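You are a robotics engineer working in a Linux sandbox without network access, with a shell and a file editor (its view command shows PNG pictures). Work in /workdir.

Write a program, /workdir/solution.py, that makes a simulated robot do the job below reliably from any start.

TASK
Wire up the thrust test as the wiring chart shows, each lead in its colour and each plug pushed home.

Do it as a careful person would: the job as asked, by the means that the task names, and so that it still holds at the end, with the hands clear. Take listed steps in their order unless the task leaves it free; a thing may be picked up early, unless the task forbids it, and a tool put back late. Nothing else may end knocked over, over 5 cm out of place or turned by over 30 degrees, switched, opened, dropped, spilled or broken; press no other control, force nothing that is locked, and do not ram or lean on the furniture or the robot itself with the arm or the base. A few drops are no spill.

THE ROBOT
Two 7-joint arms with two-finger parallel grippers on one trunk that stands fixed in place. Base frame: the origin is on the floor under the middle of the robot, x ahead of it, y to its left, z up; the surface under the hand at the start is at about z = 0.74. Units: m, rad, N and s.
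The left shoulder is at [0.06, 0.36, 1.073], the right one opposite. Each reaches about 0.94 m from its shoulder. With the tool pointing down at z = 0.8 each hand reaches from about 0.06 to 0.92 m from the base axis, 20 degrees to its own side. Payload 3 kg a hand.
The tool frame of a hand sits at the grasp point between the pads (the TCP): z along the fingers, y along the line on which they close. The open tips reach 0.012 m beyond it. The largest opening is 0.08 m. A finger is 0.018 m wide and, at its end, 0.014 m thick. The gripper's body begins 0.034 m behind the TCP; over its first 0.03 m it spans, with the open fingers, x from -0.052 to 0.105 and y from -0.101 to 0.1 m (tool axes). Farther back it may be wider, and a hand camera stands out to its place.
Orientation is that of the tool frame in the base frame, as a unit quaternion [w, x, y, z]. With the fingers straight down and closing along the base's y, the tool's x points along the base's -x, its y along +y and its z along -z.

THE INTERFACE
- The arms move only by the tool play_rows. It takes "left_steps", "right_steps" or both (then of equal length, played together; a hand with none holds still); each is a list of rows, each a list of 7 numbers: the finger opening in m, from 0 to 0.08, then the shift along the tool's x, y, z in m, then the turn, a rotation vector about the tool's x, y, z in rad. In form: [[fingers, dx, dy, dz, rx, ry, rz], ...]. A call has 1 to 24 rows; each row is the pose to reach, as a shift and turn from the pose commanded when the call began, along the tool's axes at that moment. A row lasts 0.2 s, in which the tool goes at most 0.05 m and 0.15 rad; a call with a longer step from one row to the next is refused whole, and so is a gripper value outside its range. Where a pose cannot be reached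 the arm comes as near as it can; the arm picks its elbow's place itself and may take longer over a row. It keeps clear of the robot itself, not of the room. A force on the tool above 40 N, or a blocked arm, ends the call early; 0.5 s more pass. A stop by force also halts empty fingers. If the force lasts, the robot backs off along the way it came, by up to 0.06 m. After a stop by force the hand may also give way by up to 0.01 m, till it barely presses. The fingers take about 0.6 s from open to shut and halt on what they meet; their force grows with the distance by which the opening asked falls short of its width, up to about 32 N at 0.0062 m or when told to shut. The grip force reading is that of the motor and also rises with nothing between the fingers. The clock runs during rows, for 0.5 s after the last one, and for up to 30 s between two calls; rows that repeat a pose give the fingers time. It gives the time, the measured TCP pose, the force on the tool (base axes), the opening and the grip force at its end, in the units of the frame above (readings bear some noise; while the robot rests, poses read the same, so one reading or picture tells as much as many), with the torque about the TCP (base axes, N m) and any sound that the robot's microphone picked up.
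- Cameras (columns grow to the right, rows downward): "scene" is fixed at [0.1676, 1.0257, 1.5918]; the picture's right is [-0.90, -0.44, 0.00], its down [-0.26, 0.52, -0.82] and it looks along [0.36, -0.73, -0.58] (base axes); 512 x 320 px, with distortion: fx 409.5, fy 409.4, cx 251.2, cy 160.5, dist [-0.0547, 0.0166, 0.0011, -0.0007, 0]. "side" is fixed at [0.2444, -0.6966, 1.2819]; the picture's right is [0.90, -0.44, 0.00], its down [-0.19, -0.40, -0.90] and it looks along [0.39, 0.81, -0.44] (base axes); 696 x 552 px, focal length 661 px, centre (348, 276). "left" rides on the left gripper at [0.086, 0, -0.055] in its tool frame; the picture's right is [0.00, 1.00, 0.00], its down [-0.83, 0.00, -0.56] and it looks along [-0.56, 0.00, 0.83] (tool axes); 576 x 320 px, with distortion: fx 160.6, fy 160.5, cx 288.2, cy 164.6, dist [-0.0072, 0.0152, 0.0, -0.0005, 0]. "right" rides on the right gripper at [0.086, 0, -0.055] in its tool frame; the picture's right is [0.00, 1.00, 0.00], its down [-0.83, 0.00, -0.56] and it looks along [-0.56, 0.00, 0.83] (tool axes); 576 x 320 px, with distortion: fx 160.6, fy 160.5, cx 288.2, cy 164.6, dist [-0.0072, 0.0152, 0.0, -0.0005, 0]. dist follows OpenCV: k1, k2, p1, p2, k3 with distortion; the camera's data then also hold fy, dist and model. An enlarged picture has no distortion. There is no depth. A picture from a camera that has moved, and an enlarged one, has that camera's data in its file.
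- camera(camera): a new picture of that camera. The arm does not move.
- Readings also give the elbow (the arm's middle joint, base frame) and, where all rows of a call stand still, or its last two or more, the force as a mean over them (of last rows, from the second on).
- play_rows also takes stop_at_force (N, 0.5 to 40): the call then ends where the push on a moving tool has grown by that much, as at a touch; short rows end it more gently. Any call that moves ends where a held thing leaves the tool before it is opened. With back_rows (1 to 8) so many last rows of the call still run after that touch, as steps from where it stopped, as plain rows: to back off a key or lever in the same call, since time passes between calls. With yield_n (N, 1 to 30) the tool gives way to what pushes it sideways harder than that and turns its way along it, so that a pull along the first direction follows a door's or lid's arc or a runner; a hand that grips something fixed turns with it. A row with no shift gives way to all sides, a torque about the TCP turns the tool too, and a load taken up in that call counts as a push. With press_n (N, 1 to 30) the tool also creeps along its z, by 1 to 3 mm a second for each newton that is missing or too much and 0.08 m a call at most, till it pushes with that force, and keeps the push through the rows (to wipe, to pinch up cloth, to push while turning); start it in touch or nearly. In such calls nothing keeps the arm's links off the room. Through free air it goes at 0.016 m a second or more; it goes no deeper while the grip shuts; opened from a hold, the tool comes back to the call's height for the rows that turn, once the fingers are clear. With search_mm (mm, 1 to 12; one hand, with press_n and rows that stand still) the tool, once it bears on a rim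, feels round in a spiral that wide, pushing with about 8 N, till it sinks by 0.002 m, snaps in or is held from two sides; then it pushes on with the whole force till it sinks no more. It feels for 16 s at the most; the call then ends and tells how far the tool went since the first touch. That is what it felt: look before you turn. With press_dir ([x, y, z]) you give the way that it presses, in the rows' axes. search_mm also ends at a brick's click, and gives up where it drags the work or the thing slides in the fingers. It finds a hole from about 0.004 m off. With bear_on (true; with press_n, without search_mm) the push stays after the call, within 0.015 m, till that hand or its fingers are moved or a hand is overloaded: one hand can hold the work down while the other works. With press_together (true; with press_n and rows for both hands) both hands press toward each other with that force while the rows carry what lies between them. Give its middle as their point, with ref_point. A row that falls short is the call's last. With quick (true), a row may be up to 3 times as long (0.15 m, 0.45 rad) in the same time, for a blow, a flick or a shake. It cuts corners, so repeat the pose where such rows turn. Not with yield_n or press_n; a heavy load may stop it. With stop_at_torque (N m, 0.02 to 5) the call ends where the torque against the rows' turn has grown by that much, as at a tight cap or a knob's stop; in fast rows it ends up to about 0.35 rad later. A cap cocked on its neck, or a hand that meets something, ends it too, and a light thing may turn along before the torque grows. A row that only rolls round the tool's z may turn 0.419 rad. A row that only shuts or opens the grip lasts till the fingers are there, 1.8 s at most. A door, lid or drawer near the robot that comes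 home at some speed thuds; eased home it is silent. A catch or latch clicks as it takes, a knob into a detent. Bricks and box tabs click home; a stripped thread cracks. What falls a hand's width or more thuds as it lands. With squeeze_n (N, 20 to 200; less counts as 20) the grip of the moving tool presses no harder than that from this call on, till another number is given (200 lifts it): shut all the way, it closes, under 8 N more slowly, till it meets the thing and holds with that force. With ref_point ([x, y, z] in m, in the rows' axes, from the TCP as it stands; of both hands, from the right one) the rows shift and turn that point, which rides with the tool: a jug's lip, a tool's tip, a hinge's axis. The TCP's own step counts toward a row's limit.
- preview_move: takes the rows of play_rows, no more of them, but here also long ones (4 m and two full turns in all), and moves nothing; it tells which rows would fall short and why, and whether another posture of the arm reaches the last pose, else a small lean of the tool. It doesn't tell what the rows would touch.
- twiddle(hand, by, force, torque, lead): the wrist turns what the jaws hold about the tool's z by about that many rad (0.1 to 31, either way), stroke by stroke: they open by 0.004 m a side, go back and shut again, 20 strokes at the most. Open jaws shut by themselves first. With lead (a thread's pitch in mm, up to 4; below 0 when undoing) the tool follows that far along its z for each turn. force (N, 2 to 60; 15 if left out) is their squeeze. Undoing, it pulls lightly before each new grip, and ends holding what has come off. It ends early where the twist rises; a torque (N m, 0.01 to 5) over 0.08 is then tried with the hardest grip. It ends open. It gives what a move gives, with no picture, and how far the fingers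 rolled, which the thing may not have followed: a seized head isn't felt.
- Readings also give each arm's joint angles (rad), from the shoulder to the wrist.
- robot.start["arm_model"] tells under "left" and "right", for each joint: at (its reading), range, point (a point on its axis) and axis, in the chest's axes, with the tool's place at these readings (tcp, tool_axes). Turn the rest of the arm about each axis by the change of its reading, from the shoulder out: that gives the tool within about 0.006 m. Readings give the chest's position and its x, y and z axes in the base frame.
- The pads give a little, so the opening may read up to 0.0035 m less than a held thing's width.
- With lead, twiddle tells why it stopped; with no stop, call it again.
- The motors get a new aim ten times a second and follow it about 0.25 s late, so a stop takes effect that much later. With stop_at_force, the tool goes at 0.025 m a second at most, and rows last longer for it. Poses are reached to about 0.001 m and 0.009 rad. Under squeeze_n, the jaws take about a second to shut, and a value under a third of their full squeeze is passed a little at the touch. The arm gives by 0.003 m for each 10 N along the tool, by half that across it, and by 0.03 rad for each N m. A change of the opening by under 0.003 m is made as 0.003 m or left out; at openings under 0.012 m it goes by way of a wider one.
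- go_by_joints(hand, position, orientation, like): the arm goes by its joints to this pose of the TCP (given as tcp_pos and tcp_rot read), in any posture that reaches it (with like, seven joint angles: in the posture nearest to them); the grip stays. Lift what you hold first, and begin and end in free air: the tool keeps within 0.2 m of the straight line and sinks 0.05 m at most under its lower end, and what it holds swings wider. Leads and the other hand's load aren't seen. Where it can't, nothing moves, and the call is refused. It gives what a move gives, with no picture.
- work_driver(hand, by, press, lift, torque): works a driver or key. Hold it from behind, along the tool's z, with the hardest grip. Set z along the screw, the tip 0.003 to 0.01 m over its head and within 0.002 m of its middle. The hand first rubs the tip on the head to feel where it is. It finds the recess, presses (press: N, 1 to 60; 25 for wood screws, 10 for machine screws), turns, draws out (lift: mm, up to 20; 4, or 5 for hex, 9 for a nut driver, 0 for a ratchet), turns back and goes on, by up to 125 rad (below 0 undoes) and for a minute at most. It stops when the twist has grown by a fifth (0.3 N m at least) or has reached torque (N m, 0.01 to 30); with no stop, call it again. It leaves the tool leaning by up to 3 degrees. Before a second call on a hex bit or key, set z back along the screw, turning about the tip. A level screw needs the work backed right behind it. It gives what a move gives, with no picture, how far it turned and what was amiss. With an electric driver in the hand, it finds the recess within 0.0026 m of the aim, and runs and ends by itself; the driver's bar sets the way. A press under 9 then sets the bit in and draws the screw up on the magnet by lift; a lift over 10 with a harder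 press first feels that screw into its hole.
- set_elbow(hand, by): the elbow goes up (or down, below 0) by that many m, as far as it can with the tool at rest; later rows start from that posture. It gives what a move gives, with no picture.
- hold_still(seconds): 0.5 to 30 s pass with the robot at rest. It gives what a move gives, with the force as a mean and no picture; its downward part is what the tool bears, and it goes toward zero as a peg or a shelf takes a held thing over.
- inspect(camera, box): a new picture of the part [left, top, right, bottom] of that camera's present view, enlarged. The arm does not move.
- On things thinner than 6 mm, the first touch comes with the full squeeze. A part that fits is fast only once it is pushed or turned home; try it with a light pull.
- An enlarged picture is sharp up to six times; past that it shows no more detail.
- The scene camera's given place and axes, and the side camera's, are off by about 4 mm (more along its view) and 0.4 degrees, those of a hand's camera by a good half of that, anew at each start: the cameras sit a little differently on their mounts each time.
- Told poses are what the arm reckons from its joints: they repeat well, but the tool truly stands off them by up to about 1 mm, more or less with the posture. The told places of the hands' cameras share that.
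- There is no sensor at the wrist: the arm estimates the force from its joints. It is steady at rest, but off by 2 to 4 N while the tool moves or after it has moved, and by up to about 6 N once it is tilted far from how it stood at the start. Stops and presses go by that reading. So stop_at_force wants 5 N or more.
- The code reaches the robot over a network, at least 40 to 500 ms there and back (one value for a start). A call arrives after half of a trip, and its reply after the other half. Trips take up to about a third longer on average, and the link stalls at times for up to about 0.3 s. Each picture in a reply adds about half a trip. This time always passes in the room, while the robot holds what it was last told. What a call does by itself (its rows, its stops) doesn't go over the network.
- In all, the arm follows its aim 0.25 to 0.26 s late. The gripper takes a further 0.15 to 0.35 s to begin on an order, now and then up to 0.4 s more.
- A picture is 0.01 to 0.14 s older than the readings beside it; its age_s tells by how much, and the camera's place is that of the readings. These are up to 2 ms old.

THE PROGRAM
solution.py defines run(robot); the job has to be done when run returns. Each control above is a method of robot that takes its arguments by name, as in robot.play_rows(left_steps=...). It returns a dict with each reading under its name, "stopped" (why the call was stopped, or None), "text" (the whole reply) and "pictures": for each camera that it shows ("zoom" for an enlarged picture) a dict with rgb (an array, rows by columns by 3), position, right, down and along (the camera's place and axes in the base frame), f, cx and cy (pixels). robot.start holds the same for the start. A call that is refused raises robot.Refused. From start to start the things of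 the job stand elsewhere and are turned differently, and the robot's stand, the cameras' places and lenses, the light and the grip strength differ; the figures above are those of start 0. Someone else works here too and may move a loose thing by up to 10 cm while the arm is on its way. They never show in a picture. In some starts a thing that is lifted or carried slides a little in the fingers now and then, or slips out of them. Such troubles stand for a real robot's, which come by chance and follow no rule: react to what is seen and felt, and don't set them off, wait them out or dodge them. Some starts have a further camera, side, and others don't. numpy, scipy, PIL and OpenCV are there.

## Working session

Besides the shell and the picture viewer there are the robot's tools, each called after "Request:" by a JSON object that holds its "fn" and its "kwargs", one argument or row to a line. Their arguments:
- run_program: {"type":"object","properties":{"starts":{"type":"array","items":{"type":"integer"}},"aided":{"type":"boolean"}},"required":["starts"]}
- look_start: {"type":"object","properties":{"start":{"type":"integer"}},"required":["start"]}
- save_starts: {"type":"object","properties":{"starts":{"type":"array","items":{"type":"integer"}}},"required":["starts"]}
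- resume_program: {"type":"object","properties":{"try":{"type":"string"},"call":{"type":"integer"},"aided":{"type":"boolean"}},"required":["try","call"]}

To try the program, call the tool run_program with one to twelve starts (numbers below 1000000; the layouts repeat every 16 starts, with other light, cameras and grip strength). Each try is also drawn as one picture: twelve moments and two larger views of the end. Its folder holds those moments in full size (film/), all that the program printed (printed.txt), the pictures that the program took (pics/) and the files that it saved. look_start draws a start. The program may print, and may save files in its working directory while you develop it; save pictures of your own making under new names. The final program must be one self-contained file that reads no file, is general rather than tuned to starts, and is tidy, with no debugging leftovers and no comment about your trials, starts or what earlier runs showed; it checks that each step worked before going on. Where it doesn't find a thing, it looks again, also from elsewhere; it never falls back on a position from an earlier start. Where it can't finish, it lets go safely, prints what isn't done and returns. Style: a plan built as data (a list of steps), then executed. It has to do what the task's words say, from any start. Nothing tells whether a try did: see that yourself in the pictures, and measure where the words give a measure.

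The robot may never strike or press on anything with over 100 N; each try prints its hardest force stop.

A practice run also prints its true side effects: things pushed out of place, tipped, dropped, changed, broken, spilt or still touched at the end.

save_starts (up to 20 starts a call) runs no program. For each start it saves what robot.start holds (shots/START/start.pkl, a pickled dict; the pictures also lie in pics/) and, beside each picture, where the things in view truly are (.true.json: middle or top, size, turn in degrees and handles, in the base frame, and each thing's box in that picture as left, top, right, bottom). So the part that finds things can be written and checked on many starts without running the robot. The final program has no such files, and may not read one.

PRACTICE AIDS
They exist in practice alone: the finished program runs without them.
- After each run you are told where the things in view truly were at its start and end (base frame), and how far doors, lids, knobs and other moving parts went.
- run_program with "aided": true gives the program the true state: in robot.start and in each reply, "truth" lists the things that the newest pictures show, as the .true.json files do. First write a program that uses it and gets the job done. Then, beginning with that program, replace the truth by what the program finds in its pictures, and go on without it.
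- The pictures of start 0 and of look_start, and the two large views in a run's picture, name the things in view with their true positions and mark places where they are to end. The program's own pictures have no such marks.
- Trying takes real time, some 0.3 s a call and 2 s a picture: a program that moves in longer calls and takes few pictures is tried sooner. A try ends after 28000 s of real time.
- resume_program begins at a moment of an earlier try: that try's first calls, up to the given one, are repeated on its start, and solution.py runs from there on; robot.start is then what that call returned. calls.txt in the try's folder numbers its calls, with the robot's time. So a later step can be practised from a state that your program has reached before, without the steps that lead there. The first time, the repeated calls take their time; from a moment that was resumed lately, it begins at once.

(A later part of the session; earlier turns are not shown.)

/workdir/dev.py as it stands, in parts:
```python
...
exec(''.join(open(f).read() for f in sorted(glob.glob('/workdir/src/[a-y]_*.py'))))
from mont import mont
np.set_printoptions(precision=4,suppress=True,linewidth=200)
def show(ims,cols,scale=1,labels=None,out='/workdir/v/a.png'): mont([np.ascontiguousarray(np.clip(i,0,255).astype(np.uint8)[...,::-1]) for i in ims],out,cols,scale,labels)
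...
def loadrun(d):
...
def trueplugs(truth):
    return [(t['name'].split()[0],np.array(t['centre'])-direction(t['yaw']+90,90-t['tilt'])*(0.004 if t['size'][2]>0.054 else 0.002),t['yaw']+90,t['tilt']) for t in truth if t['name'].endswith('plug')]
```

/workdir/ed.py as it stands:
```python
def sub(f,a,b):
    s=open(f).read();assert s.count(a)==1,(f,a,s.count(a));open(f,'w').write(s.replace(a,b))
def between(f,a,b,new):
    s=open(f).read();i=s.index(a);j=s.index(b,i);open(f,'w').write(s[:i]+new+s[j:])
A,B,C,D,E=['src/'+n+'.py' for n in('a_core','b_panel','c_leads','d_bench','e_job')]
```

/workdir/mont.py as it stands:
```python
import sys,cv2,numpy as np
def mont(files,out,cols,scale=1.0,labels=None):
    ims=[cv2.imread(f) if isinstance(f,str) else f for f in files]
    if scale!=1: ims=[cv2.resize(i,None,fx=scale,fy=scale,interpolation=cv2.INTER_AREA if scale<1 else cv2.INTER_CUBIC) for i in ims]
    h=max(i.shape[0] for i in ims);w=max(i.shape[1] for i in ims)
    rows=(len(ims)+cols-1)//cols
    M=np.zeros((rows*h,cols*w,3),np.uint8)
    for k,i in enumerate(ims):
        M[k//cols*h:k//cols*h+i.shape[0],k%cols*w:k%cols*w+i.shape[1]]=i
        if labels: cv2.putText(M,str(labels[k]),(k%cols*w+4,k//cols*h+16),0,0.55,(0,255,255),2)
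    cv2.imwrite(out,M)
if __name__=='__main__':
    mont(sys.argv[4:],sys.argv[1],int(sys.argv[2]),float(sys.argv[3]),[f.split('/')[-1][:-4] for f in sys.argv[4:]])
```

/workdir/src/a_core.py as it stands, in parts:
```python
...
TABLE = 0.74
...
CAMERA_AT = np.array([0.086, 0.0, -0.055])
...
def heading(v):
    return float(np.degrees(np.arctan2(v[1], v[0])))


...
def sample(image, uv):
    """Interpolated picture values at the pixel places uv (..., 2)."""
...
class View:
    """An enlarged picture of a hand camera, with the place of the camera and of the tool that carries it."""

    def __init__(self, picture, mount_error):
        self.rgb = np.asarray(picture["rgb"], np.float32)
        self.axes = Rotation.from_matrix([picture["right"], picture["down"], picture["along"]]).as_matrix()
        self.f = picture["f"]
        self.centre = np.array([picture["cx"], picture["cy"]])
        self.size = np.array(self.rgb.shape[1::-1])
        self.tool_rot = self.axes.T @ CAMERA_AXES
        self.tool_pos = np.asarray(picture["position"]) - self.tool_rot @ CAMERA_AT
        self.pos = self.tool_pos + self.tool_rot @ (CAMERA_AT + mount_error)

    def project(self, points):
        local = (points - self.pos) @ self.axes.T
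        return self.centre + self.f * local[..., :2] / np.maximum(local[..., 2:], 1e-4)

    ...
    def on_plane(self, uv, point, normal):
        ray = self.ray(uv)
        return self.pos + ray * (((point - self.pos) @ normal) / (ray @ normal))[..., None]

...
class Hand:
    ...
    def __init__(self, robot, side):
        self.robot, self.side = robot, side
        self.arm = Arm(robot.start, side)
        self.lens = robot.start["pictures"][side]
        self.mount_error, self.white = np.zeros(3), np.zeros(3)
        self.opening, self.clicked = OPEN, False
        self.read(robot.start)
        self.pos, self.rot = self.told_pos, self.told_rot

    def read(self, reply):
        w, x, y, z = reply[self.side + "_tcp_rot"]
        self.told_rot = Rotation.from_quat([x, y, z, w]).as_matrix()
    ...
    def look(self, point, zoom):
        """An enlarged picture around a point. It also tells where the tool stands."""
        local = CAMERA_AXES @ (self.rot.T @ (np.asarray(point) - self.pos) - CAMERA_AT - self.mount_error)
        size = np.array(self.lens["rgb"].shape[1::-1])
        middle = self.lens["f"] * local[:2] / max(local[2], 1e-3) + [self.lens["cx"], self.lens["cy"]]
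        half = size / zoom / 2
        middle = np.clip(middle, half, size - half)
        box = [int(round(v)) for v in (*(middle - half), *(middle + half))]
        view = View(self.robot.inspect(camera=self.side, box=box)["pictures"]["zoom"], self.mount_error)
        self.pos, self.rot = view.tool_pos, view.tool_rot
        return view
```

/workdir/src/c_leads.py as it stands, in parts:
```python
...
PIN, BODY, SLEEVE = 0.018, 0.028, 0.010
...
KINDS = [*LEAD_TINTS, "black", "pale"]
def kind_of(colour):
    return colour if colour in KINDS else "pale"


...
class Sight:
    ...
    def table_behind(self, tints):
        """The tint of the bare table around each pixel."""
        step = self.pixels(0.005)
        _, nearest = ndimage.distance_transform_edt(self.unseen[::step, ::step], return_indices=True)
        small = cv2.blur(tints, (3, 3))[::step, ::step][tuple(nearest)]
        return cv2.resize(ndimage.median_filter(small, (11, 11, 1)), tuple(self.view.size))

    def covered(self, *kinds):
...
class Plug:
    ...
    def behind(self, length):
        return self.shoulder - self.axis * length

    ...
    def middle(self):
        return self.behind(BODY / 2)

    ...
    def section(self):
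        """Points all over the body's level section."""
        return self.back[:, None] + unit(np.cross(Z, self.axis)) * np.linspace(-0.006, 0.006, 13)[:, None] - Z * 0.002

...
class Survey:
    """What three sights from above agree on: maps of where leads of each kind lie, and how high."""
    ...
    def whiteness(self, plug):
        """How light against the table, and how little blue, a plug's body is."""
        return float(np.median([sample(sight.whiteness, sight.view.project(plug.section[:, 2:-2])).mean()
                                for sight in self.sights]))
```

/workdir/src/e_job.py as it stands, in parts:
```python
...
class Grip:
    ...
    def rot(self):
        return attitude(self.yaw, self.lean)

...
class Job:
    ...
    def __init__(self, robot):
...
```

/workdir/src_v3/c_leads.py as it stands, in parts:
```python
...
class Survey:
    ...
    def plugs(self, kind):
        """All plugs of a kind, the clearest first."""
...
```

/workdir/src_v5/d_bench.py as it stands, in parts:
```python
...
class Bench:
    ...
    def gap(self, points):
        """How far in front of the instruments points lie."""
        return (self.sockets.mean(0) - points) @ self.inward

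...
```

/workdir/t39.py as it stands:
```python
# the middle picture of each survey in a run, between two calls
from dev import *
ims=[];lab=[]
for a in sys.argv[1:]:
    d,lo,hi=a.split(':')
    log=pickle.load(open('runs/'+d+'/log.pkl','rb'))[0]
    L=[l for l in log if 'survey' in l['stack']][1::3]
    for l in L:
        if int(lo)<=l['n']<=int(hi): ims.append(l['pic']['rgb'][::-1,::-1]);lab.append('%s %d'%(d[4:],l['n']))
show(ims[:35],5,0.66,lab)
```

```bash
cd /workdir && cat > p.py <<'E'
from ed import *
sub(A,"def __init__(self, picture, mount_error):","def __init__(self, picture, mount_error, told_mount):")
sub(A,'np.asarray(picture["position"]) - self.tool_rot @ CAMERA_AT','np.asarray(picture["position"]) - self.tool_rot @ told_mount')
sub(A,"""        self.pos, self.rot = self.told_pos, self.told_rot

    def read(""","""        self.pos, self.rot = self.told_pos, self.told_rot
        self.told_mount = self.rot.T @ (self.lens["position"] - self.pos)

    def read(""")
sub(A,"""        view = View(self.robot.inspect(camera=self.side, box=box)["pictures"]["zoom"], self.mount_error)
""","""        picture = self.robot.inspect(camera=self.side, box=box)["pictures"]["zoom"]
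        view = View(picture, self.mount_error, self.told_mount)
""")
sub('dev.py',"from mont import mont","View.__init__.__defaults__=(CAMERA_AT,)\nfrom mont import mont")
E
PYTHONPATH=. python3 p.py; head -30 runs/020_start58/notes.txt; cat > t56.py <<'E'
# pale plugs in the first surveys of a run
from dev import *
for d in sys.argv[1:]:
    log,calls,B,sight=loadrun('runs/'+d)
    L=[l for l in log if 'find_leads' in l['stack']];ims=[]
    for i in range(0,len(L),3):
        S_=[sight(l) for l in L[i:i+3]];v=S_[1].view
        c=v.on_plane(v.size/2,Z*TABLE,Z);S=Survey(S_,c,(0.4,0.48))
        print(d,L[i]['n'],L[i]['side'],c.round(2))
        for p in S.plugs['pale']:
            print('    ',p.middle.round(4),round(heading(p.axis)),round(S.whiteness(p),2),[round(float(sample(s.whiteness,s.view.project(p.section[:,2:-2])).mean()),2) for s in S_])
        if S.plugs['pale']: ims+=[l['pic']['rgb'][::-1,::-1] for l in L[i:i+3]]
    print([(n,p.round(3)) for n,p,_,_ in trueplugs(L[-1]['truth']) if n=='white'])
    show(ims,3,1)
E
python3 t56.py 020_start58
```

```text
[69 89s]    pale left [3.37 3.4 ]
[69 89s]    pale right [2.9  2.8  2.96]
[75 96s]    pale [ 0.01  0.05 -0.26] 2.86
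[75 96s] grey pull back 0.110 aside 0.013 at 37 of 70, best 37
[91 126s] blue pull back 0.075 aside -0.070 at 33 of 70, best 33
[107 158s]    pale [0.08 0.08 0.11] 2.86
[113 166s]    pale [0.05 0.04 0.3 ] 2.86
[113 166s] white pull back 0.038 aside 0.070 at 39 of 70, best 39
[129 200s] yellow pull back 0.131 aside -0.049 at 40 of 75, best 38
[146 234s] red pull back 0.049 aside 0.053 at 37 of 70, best 37
[168 276s] black pull back 0.100 aside 0.044 at 37 of 69, best 37
[185 311s]    pale [ 0.    0.08 -0.29] 2.86
[185 311s] grey -> 11: gap 0.222 left -0.287 yaw -19 z 0.745 clutter 126.0966796875
[185 311s]    rearrange behind -0.012 clutter 0 cost 0.19 by [ 0.123  0.038 -0.007] turn 28 -> gap 0.100 left -0.251 yaw -1
[190 320s]    close 0.70
[192 324s] Setback: the hand met something on its way down to the grey lead.
[199 332s]    pale [-0.02 -0.31  0.05 -0.3 ] 2.86
[205 343s]    pale [-0.03 -0.31  0.   -0.02] 2.86
[205 343s] grey -> 13: gap 0.222 left -0.286 yaw -19 z 0.746 clutter 119.362060546875
[205 343s]    rearrange behind 0.006 clutter 8 cost 0.23 by [ 0.121 -0.054 -0.006] turn 27 -> gap 0.100 left -0.337 yaw -1
[210 352s]    close 0.49
[212 357s] Setback: the hand met something on its way down to the grey lead.
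[219 365s]    pale [-0.31 -0.03  0.04] 2.86
[225 375s]    pale [-0.01 -0.3  -0.3   0.02] 2.86
[225 375s] grey -> 13: gap 0.222 left -0.287 yaw -19 z 0.746 clutter 108.0
[225 375s]    rearrange behind 0.017 clutter 11 cost 0.21 by [ 0.101 -0.057 -0.006] turn 28 -> gap 0.120 left -0.337 yaw -1
[230 387s]    close 0.74
[232 391s] Setback: the hand met something on its way down to the grey lead.
[239 402s]    pale [-0.04 -0.3   0.01] 2.86
[245 411s]    pale [-0.01 -0.3   0.02] 2.86
020_start58 46 left [0.6  0.35 0.74]
020_start58 52 left [0.59 0.15 0.74]
     [ 0.6369 -0.0401  0.7468] 3 3.4 [3.4, 3.35, 3.4]
     [ 0.6252 -0.0573  0.7467] 8 3.37 [3.37, 3.35, 3.4]
     [ 0.62   -0.0311  0.7737] -5 3.28 [3.34, 3.07, 3.28]
020_start58 59 right [ 0.59 -0.05  0.74]
     [ 0.6721 -0.2527  0.7467] 17 2.9 [2.94, 2.84, 2.9]
     [ 0.6888 -0.2949  0.7515] -4 2.8 [2.9, 2.8, 2.68]
     [ 0.642  -0.0467  0.7443] 48 2.96 [3.0, 2.96, 2.93]
020_start58 65 right [ 0.59 -0.25  0.74]
     [ 0.6727 -0.2538  0.7462] 22 2.83 [2.83, 2.86, 2.83]
     [ 0.6915 -0.3018  0.7459] 22 2.86 [2.83, 2.86, 2.87]
     [ 0.64   -0.0481  0.7475] 53 2.95 [2.9, 2.95, 2.96]
[('white', array([ 0.637, -0.04 ,  0.746])), ('white', array([ 0.626, -0.056,  0.746]))]
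```

View /workdir/v/a.png

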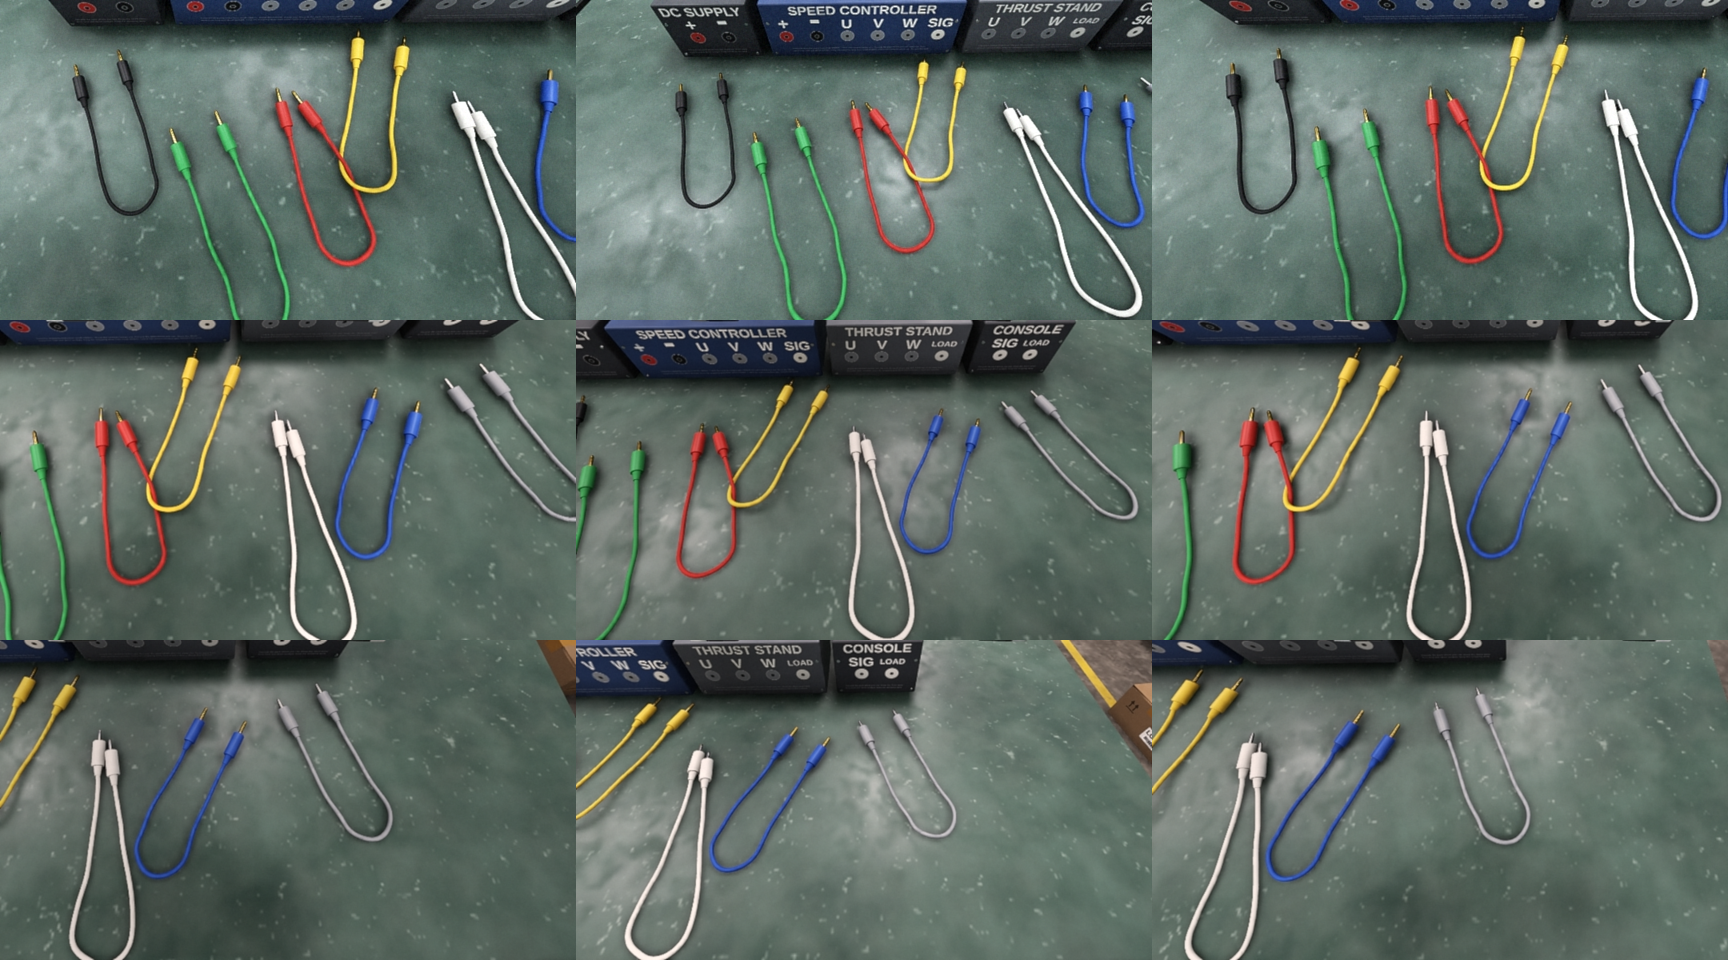

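```bash
cd /workdir && cat > t57.py <<'E'
from dev import *
log,calls,B,sight=loadrun('runs/020_start58')
L=[l for l in log if 'survey' in l['stack']];ims=[]
real=fit_plug
def fp(s,k,r,*a):
    p,sh=real(s,k,r,*a)
    if k=='pale': print('     rough',r.middle.round(3),round(heading(r.axis)),'->',p.middle.round(3),round(heading(p.axis)),round(p.pitch),'share %.2f'%sh,'fill %.2f'%np.median([np.mean(sample(x.masks[k],x.view.project(p.section))) for x in s]))
    return p,sh
fit_plug=fp
for i in range(0,len(L),3):
    if L[i]['n'] not in range(50,114): continue
    S_=[sight(l) for l in L[i:i+3]];v=S_[1].view
    c=v.on_plane(v.size/2,Z*TABLE,Z);print(L[i]['n'],L[i]['side'],c.round(2));S=Survey(S_,c,(0.4,0.48))
    t=[p for n,p,_,_ in trueplugs(L[i]['truth']) if n=='white']
    if t:
        print('   true',np.round(t,3))
        for s in S_:
            u,w=np.int32(s.view.project(np.mean(t,0)))
            if 30<u<546 and 30<w<290: ims+=[cv2.resize(x[w-30:w+30,u-30:u+30],None,fx=3,fy=3) for x in (s.view.rgb,np.repeat(255*s.masks['pale'][...,None],3,2))]
show(ims[:48],12,0.8)
E
python3 t57.py
```

```text
52 left [0.59 0.15 0.74]
   true [[ 0.637 -0.04   0.746]
 [ 0.626 -0.056  0.746]]
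59 right [ 0.59 -0.05  0.74]
   true [[ 0.637 -0.04   0.746]
 [ 0.626 -0.056  0.746]]
65 right [ 0.59 -0.25  0.74]
   true [[ 0.637 -0.04   0.746]
 [ 0.626 -0.056  0.746]]
71 right [ 0.59 -0.29  0.74]
   true [[ 0.637 -0.04   0.746]
 [ 0.626 -0.056  0.746]]
87 right [ 0.6  -0.17  0.74]
   true [[ 0.637 -0.04   0.746]
 [ 0.626 -0.056  0.746]]
103 right [ 0.6  -0.15  0.74]
   true [[ 0.637 -0.04   0.746]
 [ 0.626 -0.056  0.746]]
109 right [ 0.53 -0.29  0.74]
   true [[ 0.637 -0.04   0.746]
 [ 0.626 -0.056  0.746]]
```

View /workdir/v/a.png

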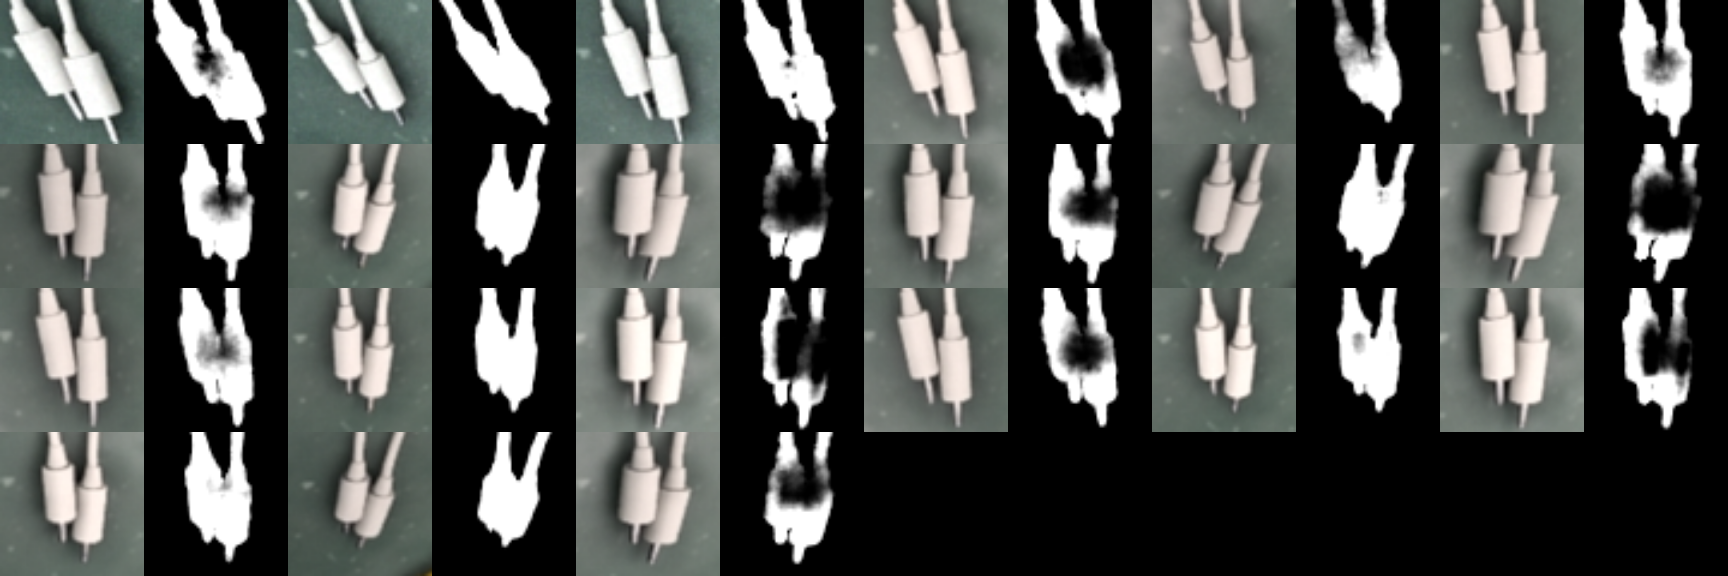

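```bash
cd /workdir && grep -h "pale right\|pale left" runs/0{14,15,16,17,18,19,20}_*/notes.txt | paste - - | cut -c1-120; ls runs | tail -50 | tr '\n' ' '; grep -c . runs/020_start58/notes.txt
```

```text
[69 87s]    pale left [1.12 1.06]	[69 87s]    pale right [1.01 1.02 0.71 0.64]
[69 99s]    pale left [1.32 1.18]	[69 99s]    pale right [0.99 0.65 0.93 0.7 ]
[69 75s]    pale left [1.14 1.09]	[69 75s]    pale right [1.01 0.61 1.01 0.61]
[69 80s]    pale left [0.96 0.96]	[69 80s]    pale right [0.93 0.93 0.67 0.61]
[69 83s]    pale left [1.22 1.22]	[69 83s]    pale right [0.91 0.63 0.91 0.6 ]
[70 83s]    pale left [1.13 1.13]	[70 83s]    pale right [1.   1.   0.51 0.52]
[69 98s]    pale left [1.22 1.22]	[69 98s]    pale right [1.08 0.62 1.08 0.64]
[69 86s]    pale left [1.1]	[69 86s]    pale right [0.62 1.2  1.17 0.66]
[69 77s]    pale left [0.87 0.87]	[69 77s]    pale right [0.71 0.7  0.58 0.51]
[95 112s]    pale left [0.79 0.79]	[95 112s]    pale right [0.77 0.77 0.57 0.51]
[69 86s]    pale left [1.27 1.27]	[69 86s]    pale right [1.   0.99 0.7  0.66]
[69 86s]    pale left [1.35 1.2 ]	[69 86s]    pale right [0.69 1.08 0.7  1.01]
[69 77s]    pale left [1.14 1.14]	[69 77s]    pale right [0.95 0.94 0.57 0.6 ]
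[69 90s]    pale left [1.05 1.05]	[69 90s]    pale right [0.91 0.48 0.53 0.9 ]
[69 85s]    pale left [1.32 1.32]	[69 85s]    pale right [0.6  1.06 1.05 0.67]
[69 81s]    pale left [0.9  0.89]	[69 81s]    pale right [0.89 0.87 0.61 0.59]
[69 105s]    pale left [1.08]	[69 105s]    pale right [1.01 1.02 0.67 0.59]
[69 80s]    pale left [1.09 1.09]	[69 80s]    pale right [1.   1.01 0.69 0.68]
[69 87s]    pale left [1.11 1.11]	[69 87s]    pale right [0.64 0.64 0.85 0.93]
[69 115s]    pale left [0.92 0.93]	[69 115s]    pale right [0.85 0.87 0.61 0.57]
[69 92s]    pale left [1.03 1.08]	[69 92s]    pale right [1.04 1.03 0.63 0.62]
[69 78s]    pale left [1.22 1.22]	[69 78s]    pale right [1.08 1.1  0.62 0.66]
[69 100s]    pale left [3.26]	[69 100s]    pale right [2.99 3.27 3.28 2.92]
[69 76s]    pale left [3.29 3.29]	[69 76s]    pale right [3.2  3.21 2.93 2.95]
[69 84s]    pale left [3.21 3.22]	[69 84s]    pale right [2.86 2.86 3.31 3.33]
[69 74s]    pale left [3.36 3.34]	[69 74s]    pale right [3.24 3.3  2.91 2.8 ]
[69 97s]    pale left [3.19 3.19]	[69 97s]    pale right [2.88 3.12 3.12 2.84]
[69 95s]    pale left [3.31 3.31]	[69 95s]    pale right [3.27 3.25 2.94 2.95]
[69 80s]    pale left [3.28 3.28]	[69 80s]    pale right [2.94 3.19 3.19 2.91]
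[69 100s]    pale left [3.14 3.14]	[69 100s]    pale right [3.16 3.17 2.89 2.95]
[69 95s]    pale left [3.24 3.26]	[69 95s]    pale right [3.24 3.24 2.89 2.88]
[69 80s]    pale left [3.42 3.42]	[69 80s]    pale right [3.42 3.41 3.01 2.99]
[69 81s]    pale left [3.36 3.34]	[69 81s]    pale right [3.21 2.82 3.21 2.77]
[69 90s]    pale left [3.22]	[69 90s]    pale right [2.84 3.11 2.87 3.12]
[69 86s]    pale left [3.21 3.2 ]	[69 86s]    pale right [3.28 3.24 2.87 2.94]
[69 89s]    pale left [3.37 3.4 ]	[69 89s]    pale right [2.9  2.8  2.96]
[69 97s]    pale left [3.27 3.28]	[69 97s]    pale right [3.3  3.26 2.77 2.92]
[69 89s]    pale left [3.25 3.25]	[69 89s]    pale right [3.17 3.17 2.82 2.88]
013_start2 013_start4 013_start6 013_start7 013_start8 013_start9 014_start2 014_start7 015_start10 015_start11 015_start12 015_start13 015_start14 015_start15 015_start18 015_start20 015_start23 015_start24 015_start3 015_start5 016_start19 016_start22 016_start24 016_start25 016_start26 016_start27 016_start28 016_start29 017_start24 017_start30 017_start31 017_start33 017_start34 017_start36 018_start2000 018_start2001 018_start2002 018_start2003 018_start2004 018_start2005 019_start43 019_start45 019_start50 019_start52 020_start37 020_start47 020_start49 020_start58 020_start61 020_start68 496grep: runs/018_*/notes.txt: No such file or directory
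```

```bash
cd /workdir && cat > t58.py <<'E'
# plugs found in logged surveys against the truth
import dev
from dev import *
from multiprocessing import Pool
def one(a):
    d,every=a
    log,calls,B,sight=loadrun('runs/'+d)
    L=[l for l in log if 'survey' in l['stack']];out=[]
    for i in range(0,len(L)-2,3*every):
        S_=[sight(l) for l in L[i:i+3]];v=S_[1].view
        c=v.on_plane(v.size/2,Z*TABLE,Z);S=Survey(S_,c,(0.4,0.48))
        T=[(kind_of(n),p) for n,p,_,_ in trueplugs(L[i+1]['truth']) if B.gap(p)>0.03]
        for k,p in T:
            if abs(p[0]-c[0])<0.15 and abs(p[1]-c[1])<0.15:
                e=min([np.linalg.norm((q.middle-p)[:2]) for q in S.plugs[k]],default=1)
                out.append((d,L[i]['n'],k,'true',e))
        for k in KINDS:
            for q in S.plugs[k]:
                if k not in('blue','pale') and B.gap(q.middle)>0.04 and abs(q.middle[1]-c[1])<0.15 and min([np.linalg.norm((q.middle-p)[:2]) for kk,p in T if kk==k],default=1)>0.008: out.append((d,L[i]['n'],k,'false',0))
        if len(S.plugs['pale'])>4: out.append((d,L[i]['n'],'pale','false',0))
    return out
if __name__=='__main__':
    jobs=[('020_start58',4),('020_start47',3),('020_start49',4),('019_start52',3),('019_start45',3),('020_start61',3),('020_start37',3),('020_start68',3)]
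    out=sum(Pool(2).map(one,jobs,1),[])
    for k in KINDS:
        e=np.array([o[4] for o in out if o[2]==k and o[3]=='true'])
        if len(e): print(k,len(e),'missed',(e>0.004).sum(),'err %.2f'%(1000*np.mean(e[e<0.004])),'false',sum(o[2]==k and o[3]=='false' for o in out))
    print([(o[0][9:],o[1],o[2],o[3]) for o in out if o[3]=='false' or o[4]>0.004])
E
export OMP_NUM_THREADS=1; time python3 t58.py; cat > p.py <<'E'
from ed import *
sub(C,"""        return cv2.resize(ndimage.median_filter(small, (11, 11, 1)), tuple(self.view.size))
""","""        rough = ndimage.median_filter(small, (11, 11, 1))
        bare = np.where(np.linalg.norm(small - rough, axis=-1, keepdims=True) > 0.25, rough, small)
        return cv2.resize(ndimage.median_filter(bare, (11, 11, 1)), tuple(self.view.size))
""")
E
PYTHONPATH=. python3 p.py; time python3 t58.py
```

```text
red 58 missed 13 err 1.30 false 13
yellow 51 missed 1 err 1.41 false 0
green 85 missed 10 err 1.18 false 3
black 38 missed 0 err 1.39 false 0
pale 40 missed 0 err 1.55 false 0
[('58', 1109, 'red', 'true'), ('58', 1109, 'red', 'false'), ('49', 504, 'green', 'true'), ('49', 504, 'green', 'true'), ('49', 581, 'green', 'true'), ('49', 581, 'green', 'true'), ('49', 649, 'green', 'true'), ('49', 649, 'green', 'false'), ('49', 722, 'green', 'true'), ('49', 809, 'green', 'true'), ('49', 809, 'green', 'false'), ('49', 899, 'green', 'true'), ('49', 899, 'green', 'false'), ('45', 142, 'red', 'true'), ('45', 142, 'yellow', 'true'), ('45', 142, 'red', 'false'), ('45', 253, 'red', 'true'), ('45', 253, 'red', 'false'), ('45', 364, 'green', 'true'), ('45', 364, 'red', 'true'), ('45', 364, 'red', 'true'), ('45', 364, 'red', 'false'), ('45', 364, 'red', 'false'), ('45', 390, 'red', 'true'), ('45', 390, 'red', 'true'), ('45', 390, 'red',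 'false'), ('45', 390, 'red', 'false'), ('45', 463, 'red', 'true'), ('45', 463, 'red', 'true'), ('45', 463, 'red', 'false'), ('45', 463, 'red', 'false'), ('61', 142, 'red', 'true'), ('61', 142, 'red', 'false'), ('61', 271, 'red', 'true'), ('61', 271, 'red', 'false'), ('61', 344, 'red', 'true'), ('61', 344, 'red', 'true'), ('61', 344, 'red', 'false'), ('61', 344, 'red', 'false'), ('37', 628, 'green', 'true')]
red 58 missed 13 err 1.30 false 13
yellow 51 missed 1 err 1.41 false 0
green 85 missed 10 err 1.18 false 3
black 38 missed 0 err 1.43 false 0
pale 40 missed 0 err 1.63 false 0
[('58', 1109, 'red', 'true'), ('58', 1109, 'red', 'false'), ('49', 504, 'green', 'true'), ('49', 504, 'green', 'true'), ('49', 581, 'green', 'true'), ('49', 581, 'green', 'true'), ('49', 649, 'green', 'true'), ('49', 649, 'green', 'false'), ('49', 722, 'green', 'true'), ('49', 809, 'green', 'true'), ('49', 809, 'green', 'false'), ('49', 899, 'green', 'true'), ('49', 899, 'green', 'false'), ('45', 142, 'red', 'true'), ('45', 142, 'yellow', 'true'), ('45', 142, 'red', 'false'), ('45', 253, 'red', 'true'), ('45', 253, 'red', 'false'), ('45', 364, 'green', 'true'), ('45', 364, 'red', 'true'), ('45', 364, 'red', 'true'), ('45', 364, 'red', 'false'), ('45', 364, 'red', 'false'), ('45', 390, 'red', 'true'), ('45', 390, 'red', 'true'), ('45', 390, 'red', 'false'), ('45', 390, 'red', 'false'), ('45', 463, 'red', 'true'), ('45', 463, 'red', 'true'), ('45', 463, 'red', 'false'), ('45', 463, 'red', 'false'), ('61', 142, 'red', 'true'), ('61', 142, 'red', 'false'), ('61', 271, 'red', 'true'), ('61', 271, 'red', 'false'), ('61', 344, 'red', 'true'), ('61', 344, 'red', 'true'), ('61', 344, 'red', 'false'), ('61', 344, 'red', 'false'), ('37', 628, 'green', 'true')]
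real	3m13.136s
user	5m19.459s
sys	0m11.871s

real	3m25.133s
user	5m52.035s
sys	0m12.317s
```

```bash
cd /workdir; grep -n "bare = " src/c_leads.py; cat > t59.py <<'E'
from dev import *
ims=[]
for a in sys.argv[2:]:
    d,n=a.split(':');k=sys.argv[1]
    log,calls,B,sight=loadrun('runs/'+d)
    L=[l for l in log if 'survey' in l['stack']];i=[l['n'] for l in L].index(int(n))
    S_=[sight(l) for l in L[i:i+3]];v=S_[1].view
    c=v.on_plane(v.size/2,Z*TABLE,Z);S=Survey(S_,c,(0.4,0.48))
    print(a,[(p.middle.round(3),round(heading(p.axis))) for p in S.plugs[k]]);T=[t for t in trueplugs(L[i+1]['truth']) if kind_of(t[0])==k];print('    ',T)
    im=v.rgb.copy()
    for p in S.plugs[k]: cv2.arrowedLine(im,tuple(np.int32(v.project(p.behind(BODY))).tolist()),tuple(np.int32(v.project(p.shoulder)).tolist()),(0,255,255),1)
    for t in T: cv2.circle(im,tuple(np.int32(v.project(t[1])).tolist()),2,(255,0,255),-1)
    ims.append(im[::-1,::-1])
show(ims,2,1.4)
E
python3 t59.py red 019_start45:142 019_start45:364 020_start61:142 020_start58:1109
```

```text
92:        bare = np.where(np.linalg.norm(small - rough, axis=-1, keepdims=True) > 0.25, rough, small)
019_start45:142 [(array([0.572, 0.185, 0.749]), -21), (array([0.57 , 0.215, 0.746]), 17)]
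     [('red', array([0.5798, 0.2172, 0.747 ]), 197.0, 90), ('red', array([0.5797, 0.1815, 0.7495]), 158.0, 97)]
019_start45:364 [(array([0.577, 0.221, 0.746]), 14), (array([0.57 , 0.182, 0.748]), -31)]
     [('red', array([0.5859, 0.223 , 0.747 ]), 195.0, 90), ('red', array([0.5784, 0.1769, 0.7483]), 149.0, 94)]
020_start61:142 [(array([0.571, 0.213, 0.746]), 18), (array([0.571, 0.178, 0.748]), -25)]
     [('red', array([0.5788, 0.2153, 0.747 ]), 199.0, 90), ('red', array([0.5786, 0.1743, 0.7485]), 155.0, 97)]
020_start58:1109 [(array([0.633, 0.376, 0.746]), 13)]
     [('red', array([0.754, 0.253, 0.78 ]), 180.0, 90), ('red', array([0.6419, 0.3779, 0.747 ]), 193.0, 90)]
```

View /workdir/v/a.png

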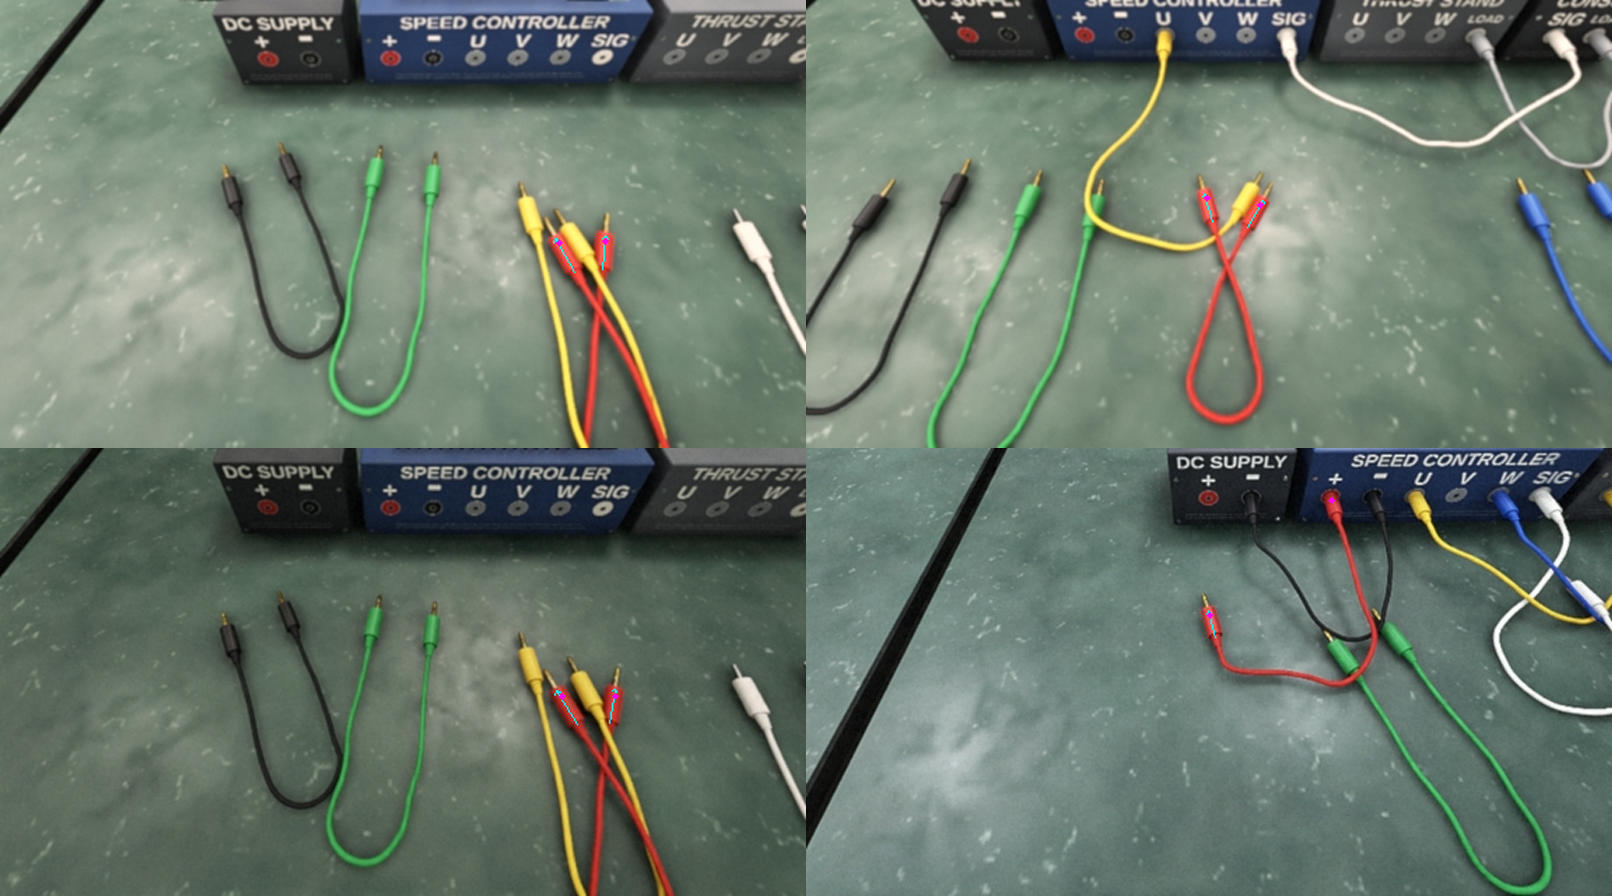

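```bash
cd /workdir && python3 t56.py 020_start58; python3 t39.py 020_start47:185:260 020_start58:505:560; grep -n -B1 -A4 "untangle" runs/020_start47/notes.txt | cut -c1-170 | head -40;  grep -n -B1 -A4 "untangle" runs/020_start58/notes.txt | cut -c1-170 | head -60
```

```text
020_start58 46 left [0.6  0.35 0.74]
020_start58 52 left [0.59 0.15 0.74]
     [ 0.6255 -0.0573  0.7467] 8 3.37 [3.37, 3.35, 3.4]
     [ 0.6368 -0.04    0.7469] 3 3.4 [3.4, 3.35, 3.4]
020_start58 59 right [ 0.59 -0.05  0.74]
     [ 0.6359 -0.0395  0.746 ] 3 3.22 [3.27, 3.16, 3.22]
     [ 0.6721 -0.2525  0.7469] 17 2.9 [2.95, 2.84, 2.9]
     [ 0.6887 -0.2947  0.7516] -3 2.79 [2.89, 2.79, 2.66]
     [ 0.6242 -0.0574  0.7464] 12 3.21 [3.26, 3.16, 3.21]
020_start58 65 right [ 0.59 -0.25  0.74]
     [ 0.6727 -0.2537  0.7463] 22 2.84 [2.83, 2.86, 2.84]
     [ 0.6363 -0.0392  0.7444] 4 3.15 [3.15, 3.16, 3.14]
     [ 0.6916 -0.3018  0.7459] 22 2.86 [2.83, 2.86, 2.87]
     [ 0.6229 -0.0589  0.7489] 11 3.18 [3.14, 3.18, 3.18]
[('white', array([ 0.637, -0.04 ,  0.746])), ('white', array([ 0.626, -0.056,  0.746]))]
12-[189 314s]    pale [-0.09  0.15 -0.08  0.22] 2.98
13:[189 314s] grey untangle behind 0.017 turn 0 right False [np.int64(0), np.int64(5)]
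14-[194 321s]    close 0.68
15-[197 328s]    lay out grey from -0.36 length 0.280 [ 0.09  0.29 -0.02  0.2  -0.23 -0.13]
16-[197 328s]    lane -0.32
17-[197 328s]    lane -0.36
18-[210 380s]    pale [ 0.08 -0.13 -0.13  0.1 ] 2.98
19:[210 380s] grey untangle behind 0.017 turn 0 right True [np.int64(0), np.int64(0)]
20-[215 387s]    close 0.79
21-[218 394s]    lay out grey from -0.33 length 0.280 [ 0.09  0.29 -0.02  0.2  -0.26 -0.13]
22-[218 394s]    lane -0.30
23-[218 394s]    lane -0.36
97-[513 894s]    pale [0.32 0.32] 2.86
98:[513 894s] white untangle behind 0.017 turn 0 right True [np.int64(0), np.int64(0)]
99-[518 902s]    close 0.39
100-[521 909s]    lay out white from -0.07 length 0.360 [ 0.09  0.31  0.    0.19 -0.23 -0.28]
101-[521 909s]    lane -0.04
102-[521 909s]    lane -0.12
103-[534 971s]    pale [0.37 0.4 ] 2.86
104:[534 971s] white untangle behind 0.017 turn 0 right True [np.int64(0), np.int64(0)]
105-[539 979s]    close 0.62
106-[542 986s]    lay out white from -0.08 length 0.360 [ 0.09  0.31  0.01  0.19 -0.23 -0.28]
107-[542 986s]    lane -0.04
108-[542 986s]    lane -0.12
--
171-[750 1481s] Setback: the hand met something on its way down to the white lead.
172:[769 1508s] yellow untangle behind 0.017 turn 0 left False [np.int64(0), np.int64(3)]
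173-[775 1520s]    close 0.69
174-[778 1528s]    lay out yellow from -0.03 length 0.300 [ 0.09  0.31  0.19 -0.23 -0.11 -0.28]
175-[778 1528s]    lane 0.00
176-[778 1528s]    lane 0.00
177:[791 1581s] yellow untangle behind 0.017 turn 0 left True [np.int64(0), np.int64(0)]
178-[796 1588s]    close 0.65
179-[799 1595s]    lay out yellow from -0.02 length 0.300 [ 0.09  0.31  0.19 -0.23 -0.11 -0.28]
180-[799 1595s]    lane 0.02
181-[799 1595s]    lane 0.00
--
230-[1029 2152s]    push -3.8 [-32.   0.   5.] snap False
231:[1045 2175s] red untangle behind 0.017 turn 0 left False [np.int64(0), np.int64(1)]
232-[1050 2183s]    close 0.78
233-[1053 2190s]    lay out red from 0.07 length 0.280 [ 0.19 -0.11 -0.28]
234-[1053 2190s]    lane 0.10
235-[1053 2190s]    lane 0.34
--
338-[1549 3136s]    pale [0.04 0.2 ] 2.86
339:[1549 3136s] grey untangle behind 0.017 turn 0 right True [np.int64(0), np.int64(0)]
340-[1554 3144s]    close 0.71
341-[1557 3152s]    lay out grey from -0.25 length 0.280 [-0.11]
342-[1557 3152s]    lane -0.22
343-[1557 3152s]    lane -0.28
344-[1570 3208s]    pale [0.   0.35] 2.86
345:[1570 3208s] grey untangle behind 0.017 turn 0 right True [np.int64(0), np.int64(0)]
346-[1575 3217s]    close 0.78
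347-[1577 3222s] Setback: the hand met something on its way down to the grey lead.
348-[1584 3231s]    pale [-0.    0.32] 2.86
349-[1590 3239s]    pale [-0.04  0.34] 2.86
--
442-[1968 3877s]    lane -0.28
443:[1981 3926s] grey untangle behind 0.017 turn 0 right True [np.int64(0), np.int64(0)]
444-[1986 3934s]    close 0.57
445-[1989 3941s]    lay out grey from -0.18 length 0.280 []
446-[1989 3941s]    lane -0.14
447-[1989 3941s]    lane -0.28
```

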